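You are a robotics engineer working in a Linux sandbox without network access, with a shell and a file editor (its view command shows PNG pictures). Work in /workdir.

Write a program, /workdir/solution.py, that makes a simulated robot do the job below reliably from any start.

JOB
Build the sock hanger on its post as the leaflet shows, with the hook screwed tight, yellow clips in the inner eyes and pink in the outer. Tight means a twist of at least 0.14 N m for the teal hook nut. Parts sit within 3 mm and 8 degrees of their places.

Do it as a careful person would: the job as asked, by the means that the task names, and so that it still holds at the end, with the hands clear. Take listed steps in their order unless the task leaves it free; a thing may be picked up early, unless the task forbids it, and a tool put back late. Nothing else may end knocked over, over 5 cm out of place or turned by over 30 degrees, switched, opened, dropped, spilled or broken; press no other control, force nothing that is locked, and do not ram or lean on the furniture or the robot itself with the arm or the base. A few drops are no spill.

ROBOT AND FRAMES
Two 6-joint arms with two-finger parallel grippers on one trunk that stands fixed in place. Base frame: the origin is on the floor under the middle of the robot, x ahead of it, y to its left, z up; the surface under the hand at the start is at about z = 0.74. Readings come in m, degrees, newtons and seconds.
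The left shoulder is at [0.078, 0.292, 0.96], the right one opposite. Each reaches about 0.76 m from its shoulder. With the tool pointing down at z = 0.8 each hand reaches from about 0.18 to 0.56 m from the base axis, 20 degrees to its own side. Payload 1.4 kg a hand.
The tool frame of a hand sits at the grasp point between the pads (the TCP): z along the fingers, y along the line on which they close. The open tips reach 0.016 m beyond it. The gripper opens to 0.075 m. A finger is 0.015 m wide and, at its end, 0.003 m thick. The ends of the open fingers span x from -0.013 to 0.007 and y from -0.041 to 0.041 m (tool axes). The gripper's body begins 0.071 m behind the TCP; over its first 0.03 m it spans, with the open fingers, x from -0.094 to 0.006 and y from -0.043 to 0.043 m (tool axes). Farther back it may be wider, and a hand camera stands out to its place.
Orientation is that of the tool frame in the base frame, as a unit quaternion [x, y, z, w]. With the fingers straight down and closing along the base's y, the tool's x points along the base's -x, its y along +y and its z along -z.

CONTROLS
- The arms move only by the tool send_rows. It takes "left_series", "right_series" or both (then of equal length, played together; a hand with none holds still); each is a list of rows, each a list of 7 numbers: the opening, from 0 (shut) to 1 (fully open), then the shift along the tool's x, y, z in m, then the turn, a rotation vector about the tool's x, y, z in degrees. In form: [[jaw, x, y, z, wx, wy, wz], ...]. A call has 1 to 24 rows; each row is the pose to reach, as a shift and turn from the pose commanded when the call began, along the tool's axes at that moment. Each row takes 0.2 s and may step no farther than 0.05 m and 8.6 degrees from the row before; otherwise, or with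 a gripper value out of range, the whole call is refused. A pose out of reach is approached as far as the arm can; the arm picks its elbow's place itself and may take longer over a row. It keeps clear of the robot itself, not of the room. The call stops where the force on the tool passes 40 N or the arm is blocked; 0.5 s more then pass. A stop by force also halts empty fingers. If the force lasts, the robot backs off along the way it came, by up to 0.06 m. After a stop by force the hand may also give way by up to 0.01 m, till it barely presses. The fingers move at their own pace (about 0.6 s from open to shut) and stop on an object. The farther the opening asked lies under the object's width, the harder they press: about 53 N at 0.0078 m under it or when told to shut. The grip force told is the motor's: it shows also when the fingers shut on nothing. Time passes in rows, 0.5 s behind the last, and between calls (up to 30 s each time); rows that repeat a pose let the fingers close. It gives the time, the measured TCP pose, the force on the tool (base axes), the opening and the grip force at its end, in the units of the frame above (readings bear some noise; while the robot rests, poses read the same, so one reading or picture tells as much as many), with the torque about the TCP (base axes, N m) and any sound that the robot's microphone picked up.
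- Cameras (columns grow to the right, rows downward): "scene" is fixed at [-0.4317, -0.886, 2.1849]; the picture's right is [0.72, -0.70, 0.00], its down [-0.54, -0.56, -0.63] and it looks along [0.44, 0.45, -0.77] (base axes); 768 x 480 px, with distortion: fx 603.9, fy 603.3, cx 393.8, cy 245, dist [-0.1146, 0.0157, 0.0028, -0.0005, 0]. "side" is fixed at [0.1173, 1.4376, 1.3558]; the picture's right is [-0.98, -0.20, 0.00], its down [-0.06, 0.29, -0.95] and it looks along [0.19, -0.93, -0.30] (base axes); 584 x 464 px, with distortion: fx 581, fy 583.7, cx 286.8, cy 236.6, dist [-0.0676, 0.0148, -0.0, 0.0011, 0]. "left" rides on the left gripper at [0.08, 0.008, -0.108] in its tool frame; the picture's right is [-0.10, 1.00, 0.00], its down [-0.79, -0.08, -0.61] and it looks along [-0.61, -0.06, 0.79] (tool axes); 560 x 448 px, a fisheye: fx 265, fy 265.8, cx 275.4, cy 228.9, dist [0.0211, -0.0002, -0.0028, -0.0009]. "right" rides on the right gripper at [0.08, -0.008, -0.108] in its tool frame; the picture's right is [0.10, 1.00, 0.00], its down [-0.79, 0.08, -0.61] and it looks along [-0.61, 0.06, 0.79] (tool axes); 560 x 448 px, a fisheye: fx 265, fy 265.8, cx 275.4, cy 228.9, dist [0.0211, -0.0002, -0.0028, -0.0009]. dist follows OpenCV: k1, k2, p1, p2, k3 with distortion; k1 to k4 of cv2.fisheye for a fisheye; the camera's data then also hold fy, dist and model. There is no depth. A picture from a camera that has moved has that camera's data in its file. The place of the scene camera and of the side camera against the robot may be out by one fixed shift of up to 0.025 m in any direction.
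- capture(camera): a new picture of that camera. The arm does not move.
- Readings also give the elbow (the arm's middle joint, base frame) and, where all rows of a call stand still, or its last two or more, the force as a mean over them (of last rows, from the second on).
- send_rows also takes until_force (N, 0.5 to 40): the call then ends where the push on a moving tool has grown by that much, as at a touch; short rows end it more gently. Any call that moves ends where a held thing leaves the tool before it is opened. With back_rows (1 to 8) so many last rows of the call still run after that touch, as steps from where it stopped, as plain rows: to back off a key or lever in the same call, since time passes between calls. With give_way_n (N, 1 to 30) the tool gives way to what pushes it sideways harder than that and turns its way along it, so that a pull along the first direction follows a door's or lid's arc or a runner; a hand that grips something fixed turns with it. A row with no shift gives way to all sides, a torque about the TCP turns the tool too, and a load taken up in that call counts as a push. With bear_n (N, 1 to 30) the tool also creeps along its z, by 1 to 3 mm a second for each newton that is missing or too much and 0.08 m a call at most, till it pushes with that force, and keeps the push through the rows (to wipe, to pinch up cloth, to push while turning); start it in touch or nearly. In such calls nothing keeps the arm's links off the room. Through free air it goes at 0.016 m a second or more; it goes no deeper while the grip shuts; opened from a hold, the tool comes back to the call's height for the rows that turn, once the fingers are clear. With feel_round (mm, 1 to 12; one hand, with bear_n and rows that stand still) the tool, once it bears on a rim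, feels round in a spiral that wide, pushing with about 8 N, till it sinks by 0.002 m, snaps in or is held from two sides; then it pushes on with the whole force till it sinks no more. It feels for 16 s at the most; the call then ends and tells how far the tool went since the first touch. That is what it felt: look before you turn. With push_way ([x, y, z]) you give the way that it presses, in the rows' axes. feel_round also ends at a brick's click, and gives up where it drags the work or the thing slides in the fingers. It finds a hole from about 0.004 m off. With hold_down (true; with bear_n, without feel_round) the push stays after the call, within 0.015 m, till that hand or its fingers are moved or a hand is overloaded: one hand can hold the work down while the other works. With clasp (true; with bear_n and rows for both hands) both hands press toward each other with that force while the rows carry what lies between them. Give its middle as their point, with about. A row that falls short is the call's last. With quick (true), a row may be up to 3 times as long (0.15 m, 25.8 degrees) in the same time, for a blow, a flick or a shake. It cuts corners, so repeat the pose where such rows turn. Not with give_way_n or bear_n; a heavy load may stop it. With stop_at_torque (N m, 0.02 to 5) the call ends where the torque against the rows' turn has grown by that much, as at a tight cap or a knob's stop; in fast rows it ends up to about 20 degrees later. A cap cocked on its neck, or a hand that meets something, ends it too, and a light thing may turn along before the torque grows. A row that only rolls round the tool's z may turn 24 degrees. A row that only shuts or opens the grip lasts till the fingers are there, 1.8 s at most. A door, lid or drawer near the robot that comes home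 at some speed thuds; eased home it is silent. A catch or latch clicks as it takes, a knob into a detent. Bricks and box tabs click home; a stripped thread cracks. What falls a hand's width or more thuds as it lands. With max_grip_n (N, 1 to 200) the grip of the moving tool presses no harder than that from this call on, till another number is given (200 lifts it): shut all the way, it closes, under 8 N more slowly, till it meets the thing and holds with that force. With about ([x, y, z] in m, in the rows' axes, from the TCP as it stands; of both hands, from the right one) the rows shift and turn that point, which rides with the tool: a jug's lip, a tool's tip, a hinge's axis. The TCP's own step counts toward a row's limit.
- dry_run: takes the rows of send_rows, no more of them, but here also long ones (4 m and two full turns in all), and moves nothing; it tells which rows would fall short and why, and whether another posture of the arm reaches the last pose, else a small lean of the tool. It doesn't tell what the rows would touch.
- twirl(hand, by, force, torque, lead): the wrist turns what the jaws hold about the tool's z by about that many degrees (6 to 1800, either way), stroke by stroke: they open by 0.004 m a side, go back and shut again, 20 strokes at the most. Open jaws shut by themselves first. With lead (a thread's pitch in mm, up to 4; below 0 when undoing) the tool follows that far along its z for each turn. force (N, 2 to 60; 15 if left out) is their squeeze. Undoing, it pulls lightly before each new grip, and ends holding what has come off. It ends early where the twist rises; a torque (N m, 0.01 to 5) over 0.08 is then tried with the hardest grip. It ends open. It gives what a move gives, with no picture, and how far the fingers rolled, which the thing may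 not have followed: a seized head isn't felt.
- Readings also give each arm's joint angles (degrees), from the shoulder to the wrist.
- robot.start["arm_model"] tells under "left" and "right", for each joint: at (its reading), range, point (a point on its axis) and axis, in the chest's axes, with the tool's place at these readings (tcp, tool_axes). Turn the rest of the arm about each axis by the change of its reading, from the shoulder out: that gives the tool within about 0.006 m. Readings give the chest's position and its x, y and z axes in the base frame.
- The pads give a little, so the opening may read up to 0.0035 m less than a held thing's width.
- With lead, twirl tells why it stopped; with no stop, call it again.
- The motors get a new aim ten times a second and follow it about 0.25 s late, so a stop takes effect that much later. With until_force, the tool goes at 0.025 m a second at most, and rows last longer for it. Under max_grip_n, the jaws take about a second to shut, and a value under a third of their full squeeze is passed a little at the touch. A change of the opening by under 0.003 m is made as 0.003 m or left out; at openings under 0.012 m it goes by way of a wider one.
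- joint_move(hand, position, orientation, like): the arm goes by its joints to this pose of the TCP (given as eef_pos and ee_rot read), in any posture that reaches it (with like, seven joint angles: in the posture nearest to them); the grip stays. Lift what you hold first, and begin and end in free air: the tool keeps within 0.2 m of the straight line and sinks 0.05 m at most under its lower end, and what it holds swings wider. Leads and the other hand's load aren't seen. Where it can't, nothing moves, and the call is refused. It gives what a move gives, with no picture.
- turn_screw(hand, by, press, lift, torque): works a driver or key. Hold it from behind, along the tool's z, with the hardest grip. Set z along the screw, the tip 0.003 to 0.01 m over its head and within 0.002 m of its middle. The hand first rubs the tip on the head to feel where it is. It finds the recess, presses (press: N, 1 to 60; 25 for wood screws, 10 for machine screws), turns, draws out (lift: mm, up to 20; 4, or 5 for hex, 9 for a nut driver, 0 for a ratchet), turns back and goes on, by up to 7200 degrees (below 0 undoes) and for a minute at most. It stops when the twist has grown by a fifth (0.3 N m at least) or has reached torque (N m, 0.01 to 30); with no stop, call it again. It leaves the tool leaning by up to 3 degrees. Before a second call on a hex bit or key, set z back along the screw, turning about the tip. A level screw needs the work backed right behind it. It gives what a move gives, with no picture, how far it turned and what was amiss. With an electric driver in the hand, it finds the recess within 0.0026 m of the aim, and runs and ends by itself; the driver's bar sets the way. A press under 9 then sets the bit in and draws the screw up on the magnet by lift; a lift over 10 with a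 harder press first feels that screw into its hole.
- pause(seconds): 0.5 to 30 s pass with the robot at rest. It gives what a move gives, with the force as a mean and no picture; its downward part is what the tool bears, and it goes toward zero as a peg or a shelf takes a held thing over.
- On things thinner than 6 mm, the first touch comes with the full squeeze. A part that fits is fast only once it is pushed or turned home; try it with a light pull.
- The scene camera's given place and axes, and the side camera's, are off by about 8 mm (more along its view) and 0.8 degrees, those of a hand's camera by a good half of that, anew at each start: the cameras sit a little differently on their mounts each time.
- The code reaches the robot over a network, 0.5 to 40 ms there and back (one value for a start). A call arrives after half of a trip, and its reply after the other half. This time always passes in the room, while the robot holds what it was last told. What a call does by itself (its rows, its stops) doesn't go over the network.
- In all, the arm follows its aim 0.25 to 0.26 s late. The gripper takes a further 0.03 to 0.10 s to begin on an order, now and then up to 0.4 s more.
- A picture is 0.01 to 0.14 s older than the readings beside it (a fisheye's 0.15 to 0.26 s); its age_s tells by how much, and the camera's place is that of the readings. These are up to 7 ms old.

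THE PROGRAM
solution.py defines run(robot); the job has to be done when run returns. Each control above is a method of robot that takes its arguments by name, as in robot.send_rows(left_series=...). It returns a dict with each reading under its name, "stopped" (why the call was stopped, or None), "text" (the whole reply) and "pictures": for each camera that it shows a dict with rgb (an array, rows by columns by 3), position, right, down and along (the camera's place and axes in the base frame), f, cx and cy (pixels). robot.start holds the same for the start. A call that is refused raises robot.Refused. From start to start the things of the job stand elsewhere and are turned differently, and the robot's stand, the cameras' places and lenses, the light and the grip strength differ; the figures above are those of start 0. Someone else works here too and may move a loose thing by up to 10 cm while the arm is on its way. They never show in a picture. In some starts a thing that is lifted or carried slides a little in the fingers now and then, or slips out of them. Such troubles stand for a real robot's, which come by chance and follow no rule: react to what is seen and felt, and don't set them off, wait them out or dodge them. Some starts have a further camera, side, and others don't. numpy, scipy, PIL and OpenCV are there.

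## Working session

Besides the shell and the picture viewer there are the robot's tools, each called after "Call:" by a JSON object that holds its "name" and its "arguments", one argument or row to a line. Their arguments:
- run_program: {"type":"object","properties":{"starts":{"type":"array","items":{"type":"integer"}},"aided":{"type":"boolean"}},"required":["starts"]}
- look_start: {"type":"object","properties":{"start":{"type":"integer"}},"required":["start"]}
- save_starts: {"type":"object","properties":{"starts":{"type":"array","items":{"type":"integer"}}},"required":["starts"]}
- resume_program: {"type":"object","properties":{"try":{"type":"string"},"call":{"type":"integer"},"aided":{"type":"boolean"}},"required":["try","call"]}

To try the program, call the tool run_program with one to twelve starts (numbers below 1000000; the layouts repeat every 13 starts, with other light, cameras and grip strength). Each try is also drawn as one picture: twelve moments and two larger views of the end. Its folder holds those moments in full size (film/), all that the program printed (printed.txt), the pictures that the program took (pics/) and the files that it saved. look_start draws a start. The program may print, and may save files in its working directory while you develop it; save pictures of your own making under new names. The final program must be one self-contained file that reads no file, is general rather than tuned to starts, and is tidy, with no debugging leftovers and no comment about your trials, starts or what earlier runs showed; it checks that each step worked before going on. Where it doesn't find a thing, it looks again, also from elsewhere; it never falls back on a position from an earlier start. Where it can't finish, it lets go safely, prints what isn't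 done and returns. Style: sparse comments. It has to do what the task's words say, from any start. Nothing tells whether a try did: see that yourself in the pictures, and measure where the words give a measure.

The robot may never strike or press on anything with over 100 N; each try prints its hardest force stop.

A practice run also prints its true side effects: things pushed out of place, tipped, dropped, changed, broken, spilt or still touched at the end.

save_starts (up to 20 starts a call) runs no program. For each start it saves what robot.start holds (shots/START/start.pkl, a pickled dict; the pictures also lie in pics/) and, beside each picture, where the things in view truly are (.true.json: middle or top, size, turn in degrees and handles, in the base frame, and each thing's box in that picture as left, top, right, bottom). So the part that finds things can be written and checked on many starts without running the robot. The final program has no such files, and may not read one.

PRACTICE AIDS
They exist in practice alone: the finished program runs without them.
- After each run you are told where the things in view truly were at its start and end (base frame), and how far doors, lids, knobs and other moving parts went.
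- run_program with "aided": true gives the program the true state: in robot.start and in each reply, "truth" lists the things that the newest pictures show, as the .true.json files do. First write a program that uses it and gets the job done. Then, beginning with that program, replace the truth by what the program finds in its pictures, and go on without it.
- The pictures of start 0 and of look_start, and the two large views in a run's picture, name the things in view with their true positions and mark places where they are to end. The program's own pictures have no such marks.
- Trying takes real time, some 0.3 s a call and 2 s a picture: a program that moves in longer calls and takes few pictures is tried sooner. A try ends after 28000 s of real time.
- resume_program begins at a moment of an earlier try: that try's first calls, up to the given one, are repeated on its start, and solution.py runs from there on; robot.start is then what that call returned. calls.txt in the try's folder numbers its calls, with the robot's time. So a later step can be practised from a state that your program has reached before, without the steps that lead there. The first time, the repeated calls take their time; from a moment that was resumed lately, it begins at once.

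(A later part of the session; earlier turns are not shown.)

View /workdir/v/a.png

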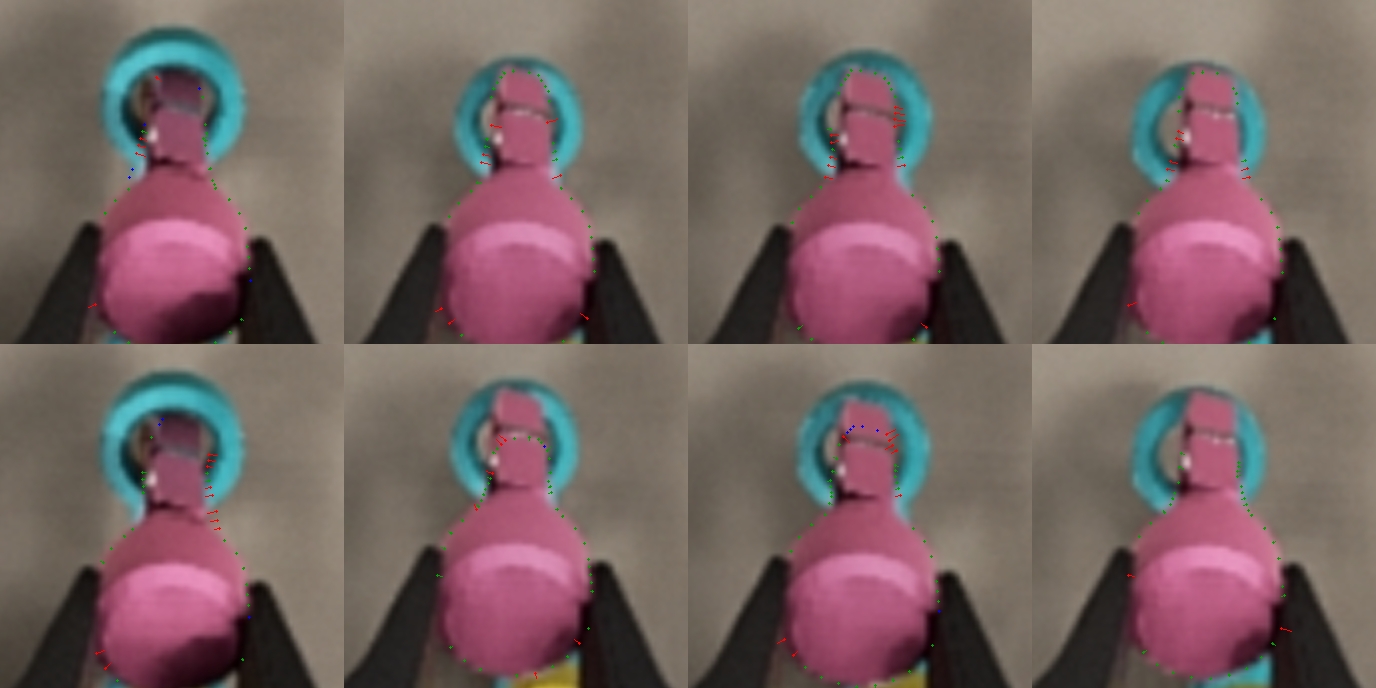

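```bash
cd /workdir; wc -l src/*.py; cat src/i_skills.py
```

```text
   184 src/a_geom.py
   162 src/b_solids.py
   134 src/c_models.py
   268 src/d_view.py
    58 src/dbg.py
   200 src/e_arm.py
   255 src/f_world.py
   474 src/g_plan.py
   146 src/h_job.py
   202 src/i_skills.py
   247 src/j_build.py
  2330 total
from h_job import *


# ---------------------------------------------------------------- taking and putting

PIVOT, SWING = placed(-20, 200, 0), 10 * DEG


def unspun(kind, pose, like):
    """The pose of a round part, turned about its own axis to be like another."""
    return frame(pose[:3, 3], along(pose[:3, 2], like[:3, 0])) if kind.round else pose


class Handler(Worker):
    """Takes parts and puts them down, watching each step."""

    swung = 0.0

    def confirm(self, part, views, prior, cover, spans=(12, 6, 3), least=0.55):
        """Fits a part near a pose; None if the pictures show that it isn't there."""
        kind = part.kind
        fit = self.world.fit(kind, views, prior, cover, part, spans=spans)
        absence = self.world.absence(kind, views, fit.pose, part)
        log("confirm", kind.name, "%.2f" % fit.share, fit.count, "abs %.2f" % absence, gap(fit.pose, prior) / U)  # dbg
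        plain = fit.share > 0.75 and fit.count > 30
        least = 0.35 if absence < 0.05 else least
        return fit if absence < (0.4 if plain else 0.15) and (fit.share > least or fit.total < 16) else None

    def refit(self, part, views, shift=0.8, turn=0.8):
        fit = self.confirm(part, views, part.pose, part.cover + doubt(part.kind, part.pose, shift, turn))
        if fit is None:
            raise Mishap(f"the {part.kind.name} is not where it was")
        part.pose, part.cover = supported(part.kind, fit.pose, fit.cover), fit.cover

    def watch_hold(self, arm):
        """Looks at the board and at the part in the fingers, which may have slid since it was gripped."""
        part, view = arm.held, self.look(arm)
        if not arm.gripping:
            raise Mishap(f"the {part.kind.name} slipped out")
        pose = arm.tool @ arm.first_hold
        to_board = lever(pose[:3, 3] - arm.tool[:3, 3]) @ np.kron(np.eye(2), arm.tool[:3, :3])
        fits = []
        for shift, turn, span in (((1.2, 0.4, 1.2), (1.2, 2.2, 1.2), 10), ((5, 0.6, 5), (4, 12, 4), 30)):
            cover = to_board @ spread(shift, turn) @ to_board.T + doubt(part.kind, pose, 0, 0)
            fits.append(self.confirm(part, [view], pose, cover, (span, 6, 3), 0.35))
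            if fits[-1] and fits[-1].share > 0.78:
                break
        fit = max(fits, key=lambda fit: fit.share + max(0.15, 7 / (fit.total + 1)) * (fit is fits[0]) if fit else -1)
        if fit is None:
            raise Mishap(f"the {part.kind.name} is askew in the fingers")
        part.pose = unspun(part.kind, fit.pose, pose)
        arm.hold = inv(arm.tool) @ part.pose
        if fit is not fits[0]:
            log("SLID", gap(arm.hold, arm.first_hold) / U)  # dbg
            arm.first_hold = arm.hold
        truth(part)  # dbg
        return view

    def reach(self, arm, tool, **options):
        if not arm.glide(tool, **options):
            raise Mishap("the hand was held up")

    def take(self, part, step):
        arm, planned = step.arm, part.pose
        self.park(self.arms[arm is self.arms[0]])
        arm.set_jaw(step.opening)
        self.travel(arm, arm.calibration.joints(step.tool @ BACK, arm.way))
        for back in (16, 0, 10, 0):
            self.refit(part, [self.look(arm)])
            tool = unspun(part.kind, part.pose, planned) @ inv(planned) @ step.tool
            self.reach(arm, tool @ placed(0, 0, -back))
            miss = apply(inv(tool), arm.tool[:3, 3])
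            if np.linalg.norm(miss * [1, 0.5, 1]) < 2.2 * MM:
                break
        if np.linalg.norm(miss) > 5 * MM:
            raise Mishap("the hand was held up")
        arm.opening = step.opening
        arm.set_jaw(0)
        log("grip", "%.1f of %.1f" % (arm.width / MM, step.width / MM), "miss", miss / MM)  # dbg
        if not max(3 * MM, step.width - 6 * MM) < arm.width < step.width + 4 * MM:
            raise Mishap(f"the {part.kind.name} was not caught")
        arm.held, arm.grip = part, arm.width
        turn = inv(unspun(part.kind, part.pose, planned)) @ part.pose
        arm.hold = arm.first_hold = frame(miss * [-1, 0, -1]) @ step.hold @ turn
        start = arm.tool
        for move in step.way_out:
            self.reach(arm, nudged(start, move), free=move is step.way_out[-1])
        self.watch_hold(arm)

    def line_up(self, arm, station, place, height, aside):
        """Brings the held part to a height over its place, until it is seen to be there; False if it slid or met the rim."""
        part, hold = arm.held, arm.hold
        tip = -height * MM * EZ * (part.kind in CLIPS)
        offset = (height + 2.5) * MM * EZ + aside * (height > 30)
        for tries in (2, 1, 0):
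            arrived = arm.glide(shifted(station.pose @ place, offset) @ inv(arm.hold))
            view = self.watch_hold(arm)
            if station.host:
                self.refit(station.host, [view], 0.3, 0.2)
            miss = apply(part.pose - station.pose @ place, tip) - offset
            log("line", height, miss / MM, gap(part.pose, station.pose @ place)[3:5] / DEG)  # dbg
            if not arrived or miss[2] > 6 * MM or apart(part.kind, hold, arm.hold) > 6 * MM:
                return False
            if np.linalg.norm(miss[:2]) < {60: 2, 46: 6}.get(height, 0.9) * MM or not tries:
                return True
            self.reach(arm, shifted(station.pose @ place, offset + 9.5 * MM * EZ) @ inv(arm.hold))

    def put(self, arm, station):
        """Lowers the held part into a station; a clip that meets the rim is tried a little nearer and farther."""
        part = arm.held
        play = (2.5 if station.entries and part.kind not in CLIPS else 7) * MM
        for aside in np.array([0, 0, 4, -4, 0]) * MM:
            pose, hold = self.planner.best_pose(arm, station), arm.hold
            if pose is None:
                break
            place = inv(station.pose) @ pose
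            self.travel(arm, arm.calibration.joints(shifted(pose, station.rise) @ inv(hold), arm.way))
            view = self.watch_hold(arm)
            if apart(part.kind, hold, arm.hold) > 6 * MM:
                continue
            sight = unit((pose - view.pose)[:3, 3] * [1, 1, 0])
            if all(self.line_up(arm, station, place, height, aside * sight) for height in station.entries):
                pose = station.pose @ place
                if not station.entries:
                    self.reach(arm, shifted(pose, 9 * MM * EZ) @ inv(arm.hold))
                arm.glide(shifted(pose, -1.5 * MM * EZ) @ inv(arm.hold), pace=5 * MM, free=False)
                self.watch_hold(arm)
                log("seat", gap(part.pose, pose) / U, arm.reading("contact_force"))  # dbg
                miss = (part.pose - pose)[:3, 3]
                if miss[2] < play or part.kind is NUT and np.hypot(*miss[:2]) < 2.5 * MM:
                    return self.let_go(arm, pose)
            self.reach(arm, shifted(arm.tool, (pose[2, 3] + station.rise[2] - part.pose[2, 3]) * EZ))
        raise Mishap(f"the {part.kind.name} did not go in")

    def set_down(self, arm):
        """Lays the held part on the mat, however it is held."""
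        tool = self.planner.landing(arm)
        if tool is None:
            raise Mishap(f"there is no room to put the {arm.held.kind.name} down")
        self.travel(arm, arm.calibration.joints(shifted(tool, 40 * MM * EZ), arm.way))
        self.look(arm)
        arm.glide(tool, pace=5 * MM, free=False)
        self.let_go(arm, arm.tool @ arm.hold)

    def let_go(self, arm, pose):
        part, arm.held = arm.held, None
        arm.set_jaw(arm.opening)
        part.pose, part.cover = pose, doubt(part.kind, pose, (0.8, 0.8, 2.5), 1.5)
        self.reach(arm, arm.tool @ BACK)
        self.refit(part, [self.look(arm)])
        truth(part)  # dbg

    def put_away(self, arm):
        """Hangs a held clip in a rack if the hold allows it; otherwise lays the part on the mat."""
        part = arm.held
        stows = sorted(self.planner.stows(part), key=lambda stow: stow.cost) if part.kind in CLIPS else []
        stow = next((stow for stow in stows if self.planner.best_pose(arm, stow) is not None), None)
        if stow:
            with contextlib.suppress(Mishap):
                self.put(arm, stow)
        if arm.held and arm.gripping:
            self.set_down(arm)

    def swing_board(self, angle):
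        """Turns the board by its near rack, which draws the right end nearer or takes it back."""
        motions = PIVOT @ spin(EZ, np.linspace(0, -angle, 14)) @ inv(PIVOT)
        tools = [tool_pose(np.array([RACKS[0], -335, DECK + 5]) * MM, turn * DEG, pitch * DEG) for turn in (-90, 90) for pitch in (0, 15, 30)]
        arm, tool = min(itertools.product(self.arms, tools), key=lambda pair: stance_cost(pair[0], motions @ pair[1]).sum())
        arm.opening = 55 * MM
        arm.set_jaw(arm.opening)
        self.go(arm, arm.calibration.joints(tool @ BACK, arm.way))
        self.look(arm)
        self.reach(arm, tool)
        arm.set_jaw(0)
        if not 22 * MM < arm.width < 32 * MM:
            raise Mishap("the rack was not caught")
        start = arm.tool
        arm.trace(motions @ start, free=False)
        arm.relax()
        motion = nudged(start, gap(arm.tool, start) * LEVEL) @ inv(start)
        self.swung -= heading(motion)
        for each in self.arms:
            each.calibration.board_moved(motion)
        arm.set_jaw(arm.opening)
        self.reach(arm, shifted(arm.tool, 40 * MM * EZ))
        self.inspect(SURVEY[1] + AROUND_SPOT, 2)

    def free_hands(self):
        """After a mishap: puts down what is still held, opens the fingers and draws back."""
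        for arm in self.arms:
            if arm.held and np.linalg.norm((PLACES[arm.held.kind] - arm.held.pose)[:, :3, 3], axis=1).min() < 6 * MM:
                arm.held = None
            if arm.held and arm.gripping:
                with contextlib.suppress(Mishap):
                    self.put_away(arm)
            if arm.held and arm.gripping:
                arm.glide(self.planner.lowered(arm), pace=5 * MM, free=False)
            arm.held = None
            if arm.jaw == 0:
                arm.set_jaw(arm.opening)
            if self.planner.room(arm.tool, arm.width, far=20 * MM) < 15 * MM:
                arm.glide(arm.tool @ BACK)
```

```bash
cd /workdir; cat src/f_world.py
```

```text
from e_arm import *


# ---------------------------------------------------------------- where things are

def floor_spots(xs, ys):
    """Points of the fixed things, as seen from far above, and their colours."""
    eye = 10 * EZ
    rays = unit(np.array([(x, y, MAT_TOP) for x in xs for y in ys]) * MM - eye)
    depth, colour, _ = Scene(FIXED).cast(eye, rays)
    return eye + rays * np.where(colour == ROOM, -(eye[2] - TABLE_TOP * MM) / rays[:, 2], depth)[:, None], colour


def find_mount(views):
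    """The camera's pose on the hand, from the outline of the fingers at several openings."""
    def trace(pose, span):
        for view in views:
            view.pose = pose
        return [Outline(view, Scene(gripper_items(np.eye(4), view.width)), [0, 1], span) for view in views]

    return align(trace, views[0].mount, spread(3.5, 0.25), -1, spans=(30, 6, 3, 3))


def rough_camera(view, cover, rng):
    """The camera pose from which floor, table and mat lie as the picture shows them."""
    spots, colour = floor_spots(np.arange(-295, 180, 30), np.arange(-570, 571, 30))
    expected = [np.select([colour == WOOD, colour == ROOM], [1, floor], mat) for floor, mat in ((0, 0.4), (0.3, 0))]
    images = [np.clip(view.rgb @ np.float32([1, 1, -2]), 0, 110), view.rgb[..., 0]]
    shown = (view.render([])[0] > 0.3).astype(np.float32)

    def score(poses, blur):
        pixels = view.pixels(apply(inv(poses), spots))
        weight = view.sample(pixels, shown) * view.inside(pixels) + 1e-6
        total = 0
        for image, model in zip(images, expected):
            pair = [view.sample(pixels, cv2.GaussianBlur(image, (0, 0), blur)), model + 0 * weight]
            pair = [v - np.average(v, axis=1, weights=weight)[:, None] for v in pair]
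            sums = [(weight * pair[i] * pair[j]).sum(1) for i, j in ((0, 1), (0, 0), (1, 1))]
            total = total + sums[0] / np.sqrt(sums[1] * sums[2] + 1e-9)
        return total * weight.mean(1) ** 0.3

    poses = nudged(view.pose, rng.multivariate_normal(np.zeros(6), cover, 3000))
    return anneal(score, poses, [(25, 2, 6), (15, 1.5, 5), (10, 1, 4), (6, 0.7, 3), (4, 0.4, 2)], rng, tries=600)[0][0]


LEVEL, FREE = np.array([1, 1, 0, 0, 0, 1]), np.ones(6)


def doubt(kind, pose, shift, turn):
    """Covariance of a part's pose; a round one may have any turn about its own axis."""
    own = np.r_[0, 0, 0, pose[:3, 2]] * 35 * DEG * kind.round
    return spread(shift, turn) + np.outer(own, own)


def apart(kind, first, second):
    """How far two poses of a part differ, at the worst of its points."""
    points = kind.core[:6] * ([0, 0, 1] if kind.round else [1, 0, 0] if kind is ARM else 1)
    points = points + ARM_THICK / 2 * MM * EZ * (kind is ARM)
    return np.linalg.norm(apply(first - second, points), axis=-1).max(-1)


def supported(kind, pose, cover):
    """Raises a fitted pose that is sunk into a seat or the mat, the way in which the fit is least sure."""
    seats = np.concatenate([kind.stows, PLACES[kind][:4 * (kind is not NUT)]])
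    middles, middle = apply(seats, kind.centre[None])[:, 0], apply(pose, kind.centre)
    seated = np.linalg.norm(middles - middle, axis=1) < 8 * MM
    point = middle if seated.any() else min(apply(pose, kind.skin), key=lambda point: point[2])
    floor = middles[seated][0, 2] if seated.any() else (MAT_TOP if on_board(point, -5 * MM) else TABLE_TOP) * MM
    height = lever(point - pose[:3, 3])[2]
    return nudged(pose, cover @ height / (height @ cover @ height) * np.clip(floor - point[2], 0, 4 * MM))


class Part:
    def __init__(self, kind, pose, cover):
        self.kind, self.pose, self.cover = kind, pose, cover

    @property
    def item(self):
        return self.kind.shape, self.pose

    @property
    def face_up(self):
        return max(self.pose @ self.kind.symmetries, key=lambda pose: pose[2, 2])

    @property
    def centre(self):
        return apply(self.pose, self.kind.centre)


class Evidence:
    """The pixels of a colour in one picture that no known thing accounts for."""

    def __init__(self, world, view, colour, without):
        self.view = view
        depth, painted, _ = view.render(world.items(without))
        rows, columns = np.nonzero(view.mask(colour))
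        shown = np.zeros(depth.shape, np.uint8)
        shown[rows, columns] = 1
        foreign = (painted == ROOM) | (depth == 0) | (cv2.dilate(np.uint8(painted == colour), np.ones((7, 7))) > 0)
        foreign[rows, columns] |= world.from_leaflet(view.on_level(np.column_stack([columns, rows]), TABLE_TOP * MM)) < -8 * MM
        self.spare = cv2.morphologyEx(shown * ~foreign, cv2.MORPH_OPEN, np.ones((2, 2)))
        self.outside = cv2.distanceTransform(1 - self.spare, cv2.DIST_L2, 3)
        unclear = np.where(shown, foreign, view.possible(colour))
        self.depth = np.float32(np.where(unclear, 0, np.minimum(depth, 9)))

    def score(self, points, blur):
        view = self.view
        pixels = view.project(points)
        value = np.maximum(1 - view.sample(pixels, self.outside) / blur, -1)
        seen = np.linalg.norm(points - view.pose[:3, 3], axis=-1) < view.sample(pixels, self.depth) + 4 * MM
        return np.where(seen & view.inside(pixels), value, 0).mean(1)

    def tally(self, kind, pose):
        """Of the pixels that the part would cover: how many show its colour, and how many clearly don't."""
        view = self.view
        corners = view.project(apply(pose, kind.skin))
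        low, high = np.maximum(corners.min(0), 0).astype(int), np.minimum(corners.max(0) + 1, self.depth.shape[::-1]).astype(int)
        x, y = (a.ravel() for a in np.meshgrid(np.arange(low[0], high[0]), np.arange(low[1], high[1])))
        depth, colour, _ = Scene([(kind.shape, pose)]).cast(view.pose[:3, 3], view.rays(np.column_stack([x, y])))
        outside = self.outside[y, x][(depth < self.depth[y, x] + 2 * MM) & (colour == kind.colour)]
        return np.array([(outside == 0).sum(), (outside > 1.5).sum()])

    def guesses(self, kind, count, tumbled, rng):
        """Poses that put some point of the part on a spare pixel."""
        pixels = np.argwhere(self.spare)[:, ::-1]
        if len(pixels) < 10:
            return np.zeros((0, 4, 4))
        poses = spin(EZ, rng.uniform(0, 2 * math.pi, count)) @ kind.rests[rng.integers(len(kind.rests), size=count)]
        floor = rng.choice([TABLE_TOP, MAT_TOP, MAT_TOP, RAIL_TOP if kind is ARM else MAT_TOP], count)
        if tumbled:
            poses[::2, :3, :3] = Rotation.random(len(poses[::2]), rng).as_matrix()
            floor = TABLE_TOP + 100 * rng.random(count) ** 2
        anchors = np.einsum("nij,nj->ni", poses[:, :3, :3], kind.core[rng.integers(len(kind.core), size=count)])
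        heights = floor * MM + poses[:, 2, 3] + anchors[:, 2]
        poses[:, :3, 3] = self.view.on_level(pixels[rng.integers(len(pixels), size=count)], heights[:, None]) - anchors
        return poses


class World:
    """The parts that were found, and how far back the table is known to be bare, in the board's frame."""

    BACK = np.stack(np.meshgrid(np.arange(175, 300, 5), np.arange(-500, 501, 20), TABLE_TOP), -1)[:, :, 0] * MM

    def __init__(self):
        self.parts, self.rng = [], np.random.default_rng(0)
        self.bare = np.zeros(self.BACK.shape[:2], bool)
        self.foot = self.BACK[:, 0, 0]

    def of(self, kind):
        return [part for part in self.parts if part.kind is kind]

    def missing(self, kind):
        return kind.count - len(self.of(kind))

    def items(self, without=None):
        return FIXED + [part.item for part in self.parts if part is not without]

    def scene(self, view, first=(), without=None):
        return Scene(list(first) + self.items(without) + gripper_items(view.tool, view.width))

    def note_table(self, view):
        pixels = view.project(self.BACK)
        plain = cv2.erode(np.float32(view.mask(WOOD) | view.mask(TEAL)), np.ones((2, 2)))
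        self.bare |= view.inside(pixels) & (view.sample(pixels, plain) > 0.4)
        clear = np.cumprod(self.bare, axis=1).sum(1)
        self.foot = self.BACK[0, 0, 0] + 5 * MM * minimum_filter1d(clear, 5)

    def from_leaflet(self, points):
        """Distance from the leaflet, which leans back from where the bare table ends."""
        return np.interp(points[..., 1], self.BACK[:, 0, 1], self.foot) + 0.3 * (points[..., 2] - TABLE_TOP * MM) - points[..., 0]

    def distance(self, points, without=None, far=15 * MM):
        """Signed distance of points from all things, up to a limit."""
        flat = points.reshape(-1, 3)
        result = np.minimum(np.minimum(self.from_leaflet(flat), flat[:, 1] - AIRER), far)
        for shape, T in self.items(without):
            corners = apply(T, list(itertools.product(*zip(shape.low, shape.high))))
            near = within(flat, corners.min(0) - far, corners.max(0) + far)
            result[near] = np.minimum(result[near], shape.distance(apply(inv(T), flat[near]), far))
        return result.reshape(points.shape[:-1])

    def place_camera(self, view, prior, cover, held=None, **options):
        """Fits the camera's pose to the outline of the board and the hub."""
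        hold = held and inv(view.pose) @ held.pose

        def trace(pose, span):
            view.pose = pose
            if held:
                held.pose = pose @ hold
            return [Outline(view, self.scene(view), [0, 1], span)]

        return align(trace, prior, cover, -1, **options)

    def fit(self, kind, views, prior, cover, without=None, **options):
        """Fits a part's pose to its outline."""
        def trace(pose, span):
            return [Outline(view, self.scene(view, [(kind.shape, pose)], without), [0], span, 300) for view in views]

        return align(trace, prior, cover, **options)

    def absence(self, kind, views, pose, without):
        """The share of a part's visible surface at which the pictures clearly show something else."""
        wrong, total = 0, 10
        for view in views:
            pixels = view.project(apply(pose, np.concatenate([kind.core, (kind.core + kind.core[::-1]) / 2, kind.skin])))
            pixels = pixels[view.inside(pixels)]
            _, colour, owner = self.scene(view, [(kind.shape, pose)], without).cast(view.pose[:3, 3], view.rays(pixels))
            x, y = pixels[(owner == 0) & (colour == kind.colour)].round().astype(int).T
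            possible = cv2.dilate(np.uint8(view.possible(kind.colour)), np.ones((5, 5)))
            wrong, total = wrong + (possible[y, x] == 0).sum(), total + len(x)
        return wrong / total

    def search(self, kind, views, without=None):
        """The best fit of one more part of this kind to pictures from several sides, or None."""
        evidence = [Evidence(self, view, kind.colour, without) for view in views]

        def score(poses, blur):
            points = apply(poses, kind.core)
            sunk = np.maximum(TABLE_TOP * MM - points[..., 2].min(1), 0) / (15 * MM)
            return sum(e.score(points, blur) - sunk for e in evidence) - 9 * ~on_table(poses[:, :3, 3])

        def trials():
            seats = np.concatenate([kind.stows, PLACES[kind]])
            yield from ((pose, 1.5, 1.5, 1.15) for pose in seats[score(seats, 3) > 0.15])
            for freedom, shift, turn, favour in ((LEVEL, (3, 3, 0.8), (2, 2, 6), 1.0), (FREE, 3, 6, 0.85)):
                poses = np.concatenate([e.guesses(kind, 5000 // len(views), freedom is FREE, self.rng) for e in evidence])
                poses = poses[np.argsort(-score(poses, 5))[:400]] if len(poses) else poses
                for _ in range(3):
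                    if len(poses):
                        near = apart(kind, poses, poses[0]) < 25 * MM
                        found, values = anneal(score, poses[near], [(6, 10, 5), (4, 7, 3), (2.5, 4, 2), (1.5, 3, 1.5), (1, 1, 1)],
                                               self.rng, 20, 300, freedom)
                        poses = poses[~near]
                        twins = [found[0]] + ([found[0] @ LOOKALIKES[kind]] if kind in LOOKALIKES else [])
                        yield from ((pose, shift, turn, favour) for pose in twins if values[0] > 0.2)

        best, most = None, 0
        for pose, shift, turn, favour in trials():
            fit = self.fit(kind, views, pose, doubt(kind, pose, shift, turn), without, spans=(9, 6, 3))
            shown, missing = sum(e.tally(kind, fit.pose) for e in evidence)
            if favour > 1 and fit.share > 0.75 and fit.count > 50 and shown > 100 + 20 * missing and apart(kind, pose, fit.pose) < 3 * MM:
                return fit
            room = self.distance(apply(fit.pose, kind.skin), without).min()
            value = (shown - 2 * missing) * favour * math.sqrt(fit.share) * (1 if favour > 1 or abs(room) < 3 * MM else 0.7)
            if value > most and shown > 100 and fit.share > 0.5 and fit.count > 25:
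                best, most = fit, value
        return best


def on_table(points):
    return (points[:, 0] > -0.24) & (points[:, 0] < 0.3) & (abs(points[:, 1]) < 0.53)


def on_board(points, margin):
    return (abs(points[..., 0] + 0.02) < 0.15 + margin) & (abs(points[..., 1]) < 0.41 + margin)
```

```bash
cd /workdir; cat src/j_build.py src/h_job.py
```

```text
from i_skills import *


# ---------------------------------------------------------------- the job

TIGHT = 0.3
STROKE = 90 * DEG
ON_STUD = spread((0.3, 0.3, 1.5), (0.5, 0.5, 8))


def hook_grip(nut, turn, pitch, up=0.0):
    return tool_pose([0, 0, nut.pose[2, 3] + (RING_HEIGHT - 4) * MM + up], turn, pitch)


def roll(arm, nut, start, end, pitch, up=0.0, **options):
    shares = np.linspace(0, 1, 2 + int(abs(end - start) / (6 * DEG)))[1:]
    return arm.trace([hook_grip(nut, start + (end - start) * share, pitch, up) for share in shares], **options)


class Builder(Handler):
    def __init__(self, robot):
        super().__init__(robot)
        self.tight, self.twists, self.stuck = False, [], 0

    def places(self, kind):
        if kind in CLIPS:
            return [Station(kind, EYES[kind], entries=ENTRIES[kind], host=host) for host in self.world.of(ARM) if self.seated(host)]
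        return [Station(kind, pose, any_turn=kind is NUT, entries=ENTRIES[kind]) for pose in PLACES[kind]]

    def seated(self, part):
        kind = part.kind
        for pose in (station.pose @ twin for station in self.places(kind) for twin in kind.symmetries[:1 if kind.round else 2]):
            miss, axes = (part.pose - pose)[:3, 3] / MM, (part.pose * pose)[:3, :3].sum(0)
            if (np.hypot(*miss[:2]) < 3 + (kind is NUT) and abs(miss[2]) < 3 + THREAD * (kind is NUT)
                    and axes[0 if kind is ARM else 2:].min() > math.cos(6 * DEG)):
                return True
        return False

    def unseated(self, kind):
        return [part for part in self.world.of(kind) if not self.seated(part)]

    def carry(self, part, step):
        """Does one step; after a mishap it frees the hands and looks for the part again."""
        log("STEP", part.kind.name, show(part.pose), step.arm.hand, desc(step.tool), "c%.1f" % step.cost, step.target and show(step.target.pose))  # dbg
        try:
            self.take(part, step)
            self.put(step.arm, step.target) if step.target else self.set_down(step.arm)
            if step.target and step.target.host and not self.seated(part):
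                self.find_again(part)
        except Mishap as mishap:
            self.planner.spurned.append((step.arm, step.tool))
            self.recover(mishap)
            self.find_again(step.target and step.target.host, part)
        checkpoint(self)  # dbg

    def find_again(self, *parts):
        for part in filter(None, parts):
            views = self.inspect(part.centre + AROUND_SPOT / 2, 2)
            try:
                self.refit(part, views, 2, 2)
            except Mishap:
                self.world.parts.remove(part)
                self.survey(part.centre)

    def advance(self, parts, goals):
        """Brings one of the parts a step nearer to a goal; if no hand gets at any, looks anew or draws the board nearer."""
        for plan in (lambda part: self.planner.first_step(part, goals(part)), self.planner.odd_step):
            steps = [(part, step) for part in parts for step in [plan(part)] if step]
            if steps:
                self.stuck = 0
                return self.carry(*min(steps, key=lambda pair: pair[1].cost))
        self.stuck += 1
        log("STUCK", self.stuck, [show(part.pose) for part in parts])  # dbg
        if self.stuck % 2 == 0 and any(part.centre[1] < -0.1 for part in parts):
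            return self.swing_to(SWING)
        self.world.parts = [part for part in self.world.parts if part not in parts]
        self.survey(parts[0].centre if parts else None)

    def swing_to(self, angle):
        for _ in range(2):
            try:
                if abs(angle - self.swung) > 2.5 * DEG:
                    self.swing_board(angle - self.swung)
            except Mishap as mishap:
                self.recover(mishap)

    def recover(self, mishap):
        print(f"Trying again: {mishap}.")
        log("MISHAP", mishap)  # dbg
        self.free_hands()

    def strays(self):
        return [part for kind in CLIPS for part in self.unseated(kind) if apart(kind, kind.stows, part.pose).min() > 6 * MM]

    def tidy(self):
        """Hangs stray clips in the racks while there is still room to turn them."""
        for _ in range(8 * len(self.strays())):
            if self.strays() and self.stuck < 4:
                self.advance(self.strays(), self.planner.stows)
        self.swing_to(0)

    def install(self, kind):
        def goals(part):
            places = self.places(kind)
            return [places[i] for i in self.planner.vacant(part, [station.pose for station in places])]

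        for _ in range(12 + 6 * kind.count):
            parts = self.unseated(kind)
            if not parts and not self.world.missing(kind):
                self.check([kind])
                if not self.unseated(kind) and not self.world.missing(kind):
                    return
            else:
                self.advance([part for part in parts if goals(part)], goals)
        raise Mishap(f"not every {kind.name} could be put in its place")

    def check(self, kinds):
        """Looks the hanger over from two sides."""
        parts = [part for kind in kinds for part in self.world.of(kind)]
        views = self.inspect(np.array([part.centre for part in self.world.parts if self.seated(part)]), 2, lowest=0.9)
        for part in parts:
            try:
                self.refit(part, views, (1, 1, 2), 1.5)
                truth(part)  # dbg
            except Mishap:
                self.find_again(part)

    def watch_nut(self, arm, nut):
        nut.pose, nut.cover = placed(0, 0, nut.pose[2, 3] / MM, heading(nut.pose)), ON_STUD
        self.refit(nut, [self.look(arm)])
        truth(nut)  # dbg

    def screw_stance(self, nut):
        """The hand, the middle heading and the pitch that leave the joints most room through a half turn."""
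        def merit(stance):
            arm, middle, pitch = stance
            tools = hook_grip(nut, middle + np.linspace(-STROKE, STROKE, 9), pitch)
            return min(8 * DEG, *(slack(arm.calibration.joints(tool, arm.way)) for tool in tools),
                       *slack(arm.calibration.bent_joints(tools), TRUE_LIMITS)) - pitch / 10

        return max(((arm, math.atan2(*-arm.calibration.shoulder[1::-1, 3]) + lead * DEG, pitch * DEG)
                    for arm in self.arms for lead in (0, -10, 10) for pitch in range(20, 41, 5)), key=merit)

    def twist(self, back=1):
        """How far a recent torque reading lies over those of the freely running nut."""
        return self.twists[-back] - np.percentile(self.twists, 25) if len(self.twists) >= back else 0.0

    def stroke(self, arm, nut, turn, end, pitch):
        """Turns the gripped hook toward a heading, in short steps once it goes hard; gives the heading reached."""
        stops, stopped = 0, False
        while turn > end + 2 * DEG and not self.tight:
            hard = stopped or self.twist() > 0.08
            goal = max(end, turn - (8 if hard else 60) * DEG)
            stopped = not roll(arm, nut, turn, goal, pitch, -MM, free=False, stop_at_torque=1.0 if hard else 0.3)
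            stops += stopped
            if stops > 6 or not arm.gripping:
                raise Mishap("the hook does not turn")
            if stopped:
                turn += wrap(heading(arm.tool) + math.pi - turn)
            else:
                self.twists.append(arm.reading("torque")[2])
                turn, self.tight = goal, self.twist() > TIGHT and self.twist(2) > 0.7 * TIGHT
                log("  twist", round(turn / DEG), arm.reading("torque") * 100, "%.2f" % self.twist(), "%.1f" % ((arm.aim - arm.q)[5] / DEG))  # dbg
        return turn

    def screw(self, nut):
        """Turns the hook clockwise in half turns until the twist has grown enough."""
        arm, middle, pitch = self.screw_stance(nut)
        log("screw", arm.hand, middle / DEG, pitch / DEG)  # dbg

        def first_turn():
            return middle - STROKE + 12 * DEG + (heading(nut.pose) - middle + STROKE - 12 * DEG) % math.pi

        turn, arm.opening = first_turn(), 64 * MM
        self.park(self.arms[arm is self.arms[0]])
        arm.set_jaw(arm.opening)
        self.travel(arm, arm.calibration.joints(hook_grip(nut, turn, pitch, 50 * MM), arm.way))
        self.watch_nut(arm, nut)
        self.reach(arm, hook_grip(nut, turn, pitch))
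        for _ in range(16):
            self.watch_nut(arm, nut)
            turn += wrap(2 * (heading(nut.pose) - turn)) / 2
            self.reach(arm, hook_grip(nut, turn, pitch))
            arm.set_jaw(0)
            if not 3 * MM < arm.width < 10 * MM:
                raise Mishap("the hook was not caught")
            hold, arm.grip = inv(arm.tool) @ nut.pose, arm.width
            turn = self.stroke(arm, nut, turn, middle - STROKE, pitch)
            nut.pose = arm.tool @ hold
            arm.relax()
            arm.set_jaw(arm.opening)
            if self.tight:
                break
            roll(arm, nut, turn, first_turn(), pitch)
            turn = first_turn()
        self.watch_nut(arm, nut)
        self.reach(arm, hook_grip(nut, turn, pitch, 50 * MM))

    def tighten(self):
        for _ in range(4):
            self.install(NUT)
            nut, = self.world.of(NUT)
            try:
                self.tight or self.screw(nut)
            except Mishap as mishap:
                self.recover(mishap)
                self.find_again(nut)
            checkpoint(self)  # dbg
            if self.tight and self.seated(nut) and nut.pose[2, 3] < (NUT_SEAT + 2.5) * MM:
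                return self.check([ARM])
            self.tight = False
        raise Mishap("the hook nut could not be screwed tight")

    def build(self):
        self.wake()
        self.survey()
        checkpoint(self)  # dbg
        self.assemble()

    def assemble(self):
        self.tidy()
        self.install(ARM)
        self.install(DISC)
        self.tighten()
        for _ in range(2):
            for kind in CLIPS:
                if self.unseated(kind) or self.world.missing(kind):
                    self.install(kind)
            self.swing_to(0)
            self.check(KINDS)

    def undone(self):
        counts = {kind: len(self.unseated(kind)) + self.world.missing(kind) for kind in KINDS}
        return [f"{count} {kind.name}(s) not in place" for kind, count in counts.items() if count] + ["hook not tight"] * (not self.tight)


def run(robot):
    builder = Builder(robot)
    try:
        builder.build()
    except (Mishap, robot.Refused) as mishap:
        print(f"Stopped: {mishap}.")
        builder.free_hands()
    for arm in builder.arms:
        with contextlib.suppress(Mishap, robot.Refused):
            builder.park(arm)
    print("Not done: " + "; ".join(builder.undone()) + "." if builder.undone() else "The sock hanger is built.")
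from g_plan import *
from dbg import *  # dbg


# ---------------------------------------------------------------- seeing and moving

PARKED = {"left": np.radians([50, 5, 88, 78, 0, 0]), "right": np.radians([-50, 5, 88, 78, 0, 0])}
SURVEY = np.array([(-40, -330, 770), (-40, -200, 770), (-70, 260, 760), (50, 350, 760)]) * MM
SEARCH = np.array([(x, y, 760) for y in (370, 190, 0, -190, -370) for x in (-120, 90)]) * MM
BOARD_SLIDES = ((0.1, 0.02), (6, 1.5))
AROUND_SPOT = np.array([(x, y, 0) for x in (-50, -15, 15, 50) for y in (-40, 0, 40)]) * MM


class Mishap(Exception):
    pass


class Worker:
    """Finds the board and the parts, and moves the hands among them."""

    def __init__(self, robot):
        self.robot, self.world = robot, World()
        self.arms = [Arm(robot, hand) for hand in HANDS]
        self.planner = Planner(self.world, self.arms)

    def park(self, arm):
        if abs(arm.q - PARKED[arm.hand]).max() > 4 * DEG:
            self.travel(arm, PARKED[arm.hand])

    def travel(self, arm, joints):
        corners = self.planner.route(arm, joints)
        if corners is None:
            raise Mishap("no clear way for the hand")
        for corner in corners:
            if not arm.sweep(corner, 0.7 if arm.held else 1.0):
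                raise Mishap(f"the hand was stopped: {arm.reply['stopped']}")

    def go(self, arm, joints):
        self.park(self.arms[arm is self.arms[0]])
        self.travel(arm, joints)

    def look(self, arm, view=None, start=None):
        """A picture whose camera is placed against the board; it also corrects the arm's calibration."""
        view, calibration = view or arm.picture(), arm.calibration
        view.mount, prior = arm.mount, arm.tool @ arm.mount
        H = calibration.slopes(arm.q, arm.way, prior[:3, 3])
        fits = []
        for slide in BOARD_SLIDES:
            view.pose = prior
            arm.carry_along()
            cover = H @ (calibration.cover + calibration.board_shift(*slide)) @ H.T
            span = np.clip(800 * math.sqrt(np.trace(cover[:3, :3]) / 0.2 ** 2 + np.trace(cover[3:, 3:])), 9, 30)
            fits.append(self.world.place_camera(view, prior, cover, arm.held, start=start, spans=(round(span), 6, 3)[start is not None:]))
            log("look", arm.hand[0], "%.2f" % fits[-1].share, fits[-1].count, "span %d" % span, gap(fits[-1].pose @ inv(arm.mount), arm.tool) / U)  # dbg
            if fits[0].share > 0.65 or fits[0].total < 100:
                break
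        slid = int(fits[-1].share > max(fits[0].share + 0.15, 0.65))
        fit = fits[slid]
        view.placed = fit.share > 0.5 and fit.count > 20
        if view.placed:
            for other in self.arms:
                other.calibration.cover += other.calibration.board_shift(*BOARD_SLIDES[slid])
            calibration.correct(H, gap(fit.pose, prior), fit.cover)
        view.pose = arm.tool @ arm.mount
        arm.carry_along()
        view.balance(arm.view, self.world.items())
        arm.view = view
        self.world.note_table(view)
        keep(view, self.world)  # dbg
        return view

    def wake(self):
        """Calibrates each hand's camera on its fingers and finds the board with it."""
        for arm in self.arms:
            tool = forward(arm.hand, arm.q)
            if tool[2, 3] < 0.97:
                arm.sweep(inverse(arm.hand, shifted(tool, [-0.02, 0, 0.99 - tool[2, 3]])))
        self.arms[0].sweep(PARKED["left"])
        board, cover = frame([0.48, -0.2, 0]), spread((70, 90, 8), (1, 1, 5))
        for arm, sides in zip(self.arms[::-1], ((-0.3, -0.18, -0.4), (0.08, 0.2, 0.03))):
            for y in sides:
                arm.sweep(inverse(arm.hand, tool_pose([0.36, y, 0.97], 0, 5 * DEG)))
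                views = []
                for width in (12 * MM, 40 * MM, OPENING):
                    arm.set_jaw(width)
                    views.append(arm.picture())
                arm.mount = find_mount(views).pose
                arm.calibration = Calibration(arm.hand, board)
                arm.calibration.cover[:6, :6] = cover
                if self.find_board(arm, views[-1]):
                    break
            else:
                raise Mishap("the work board was not found")
            board, cover = inv(arm.calibration.base()), spread((30, 30, 8), (1, 1, 5))
            arm.sweep(PARKED[arm.hand])

    def find_board(self, arm, view):
        view.mount, view.pose = arm.mount, arm.tool @ arm.mount
        H = arm.calibration.slopes(arm.q, arm.way, view.pose[:3, 3])
        rough, fits = rough_camera(view, H @ arm.calibration.cover @ H.T, self.world.rng), []
        for shift in sorted(range(-280, 281, 35), key=abs):
            fits.append(self.world.place_camera(view, shifted(rough, shift * MM * EY), spread(12, 2.5)))
            if fits[-1].share > 0.76:
                break
        best = max(fits, key=lambda fit: fit.share * (fit.count > 150))
        log("board", [round(f.share, 2) for f in fits], best.count)  # dbg
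        return best.share > 0.66 and self.look(arm, view, best.pose).placed

    def inspect(self, points, count, lowest=0.865):
        """Pictures of some points from different sides."""
        views, arms = [], self.arms
        for _ in range(count + 3):
            arm, joints = self.planner.viewpoint(arms, points, views, lowest)
            with contextlib.suppress(Mishap):
                if arm and len(views) < count:
                    arms = [arm]
                    self.go(arm, joints)
                    arm.set_jaw(OPENING)
                    views.append(self.look(arm))
            if len(views) == count:
                break
        return views

    def discover(self, views):
        for kind in KINDS:
            while views and self.world.missing(kind):
                fit = self.world.search(kind, views)
                if fit is None:
                    break
                self.world.parts.append(Part(kind, supported(kind, fit.pose, fit.cover), fit.cover))
                log("FOUND", kind.name, show(fit.pose), "%.2f" % fit.share, fit.count)  # dbg

    def survey(self, near=None):
        """Looks over the board, first round a given point, until every part is found."""
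        rounds = [SURVEY] + [[spot] for spot in SEARCH]
        if near is not None:
            rounds.insert(0, [np.r_[near[:2], min(near[2], 0.8)]])
        views = []
        for spots in rounds:
            new = [view for spot in spots for view in self.inspect(spot + AROUND_SPOT, 2 if len(spots) > 1 else 3)]
            if not any(view.placed for view in new):
                self.wake()
            views += [view for view in new if view.placed]
            self.discover(views[-max(len(new), 6):])
            if not any(map(self.world.missing, KINDS)):
                return
```

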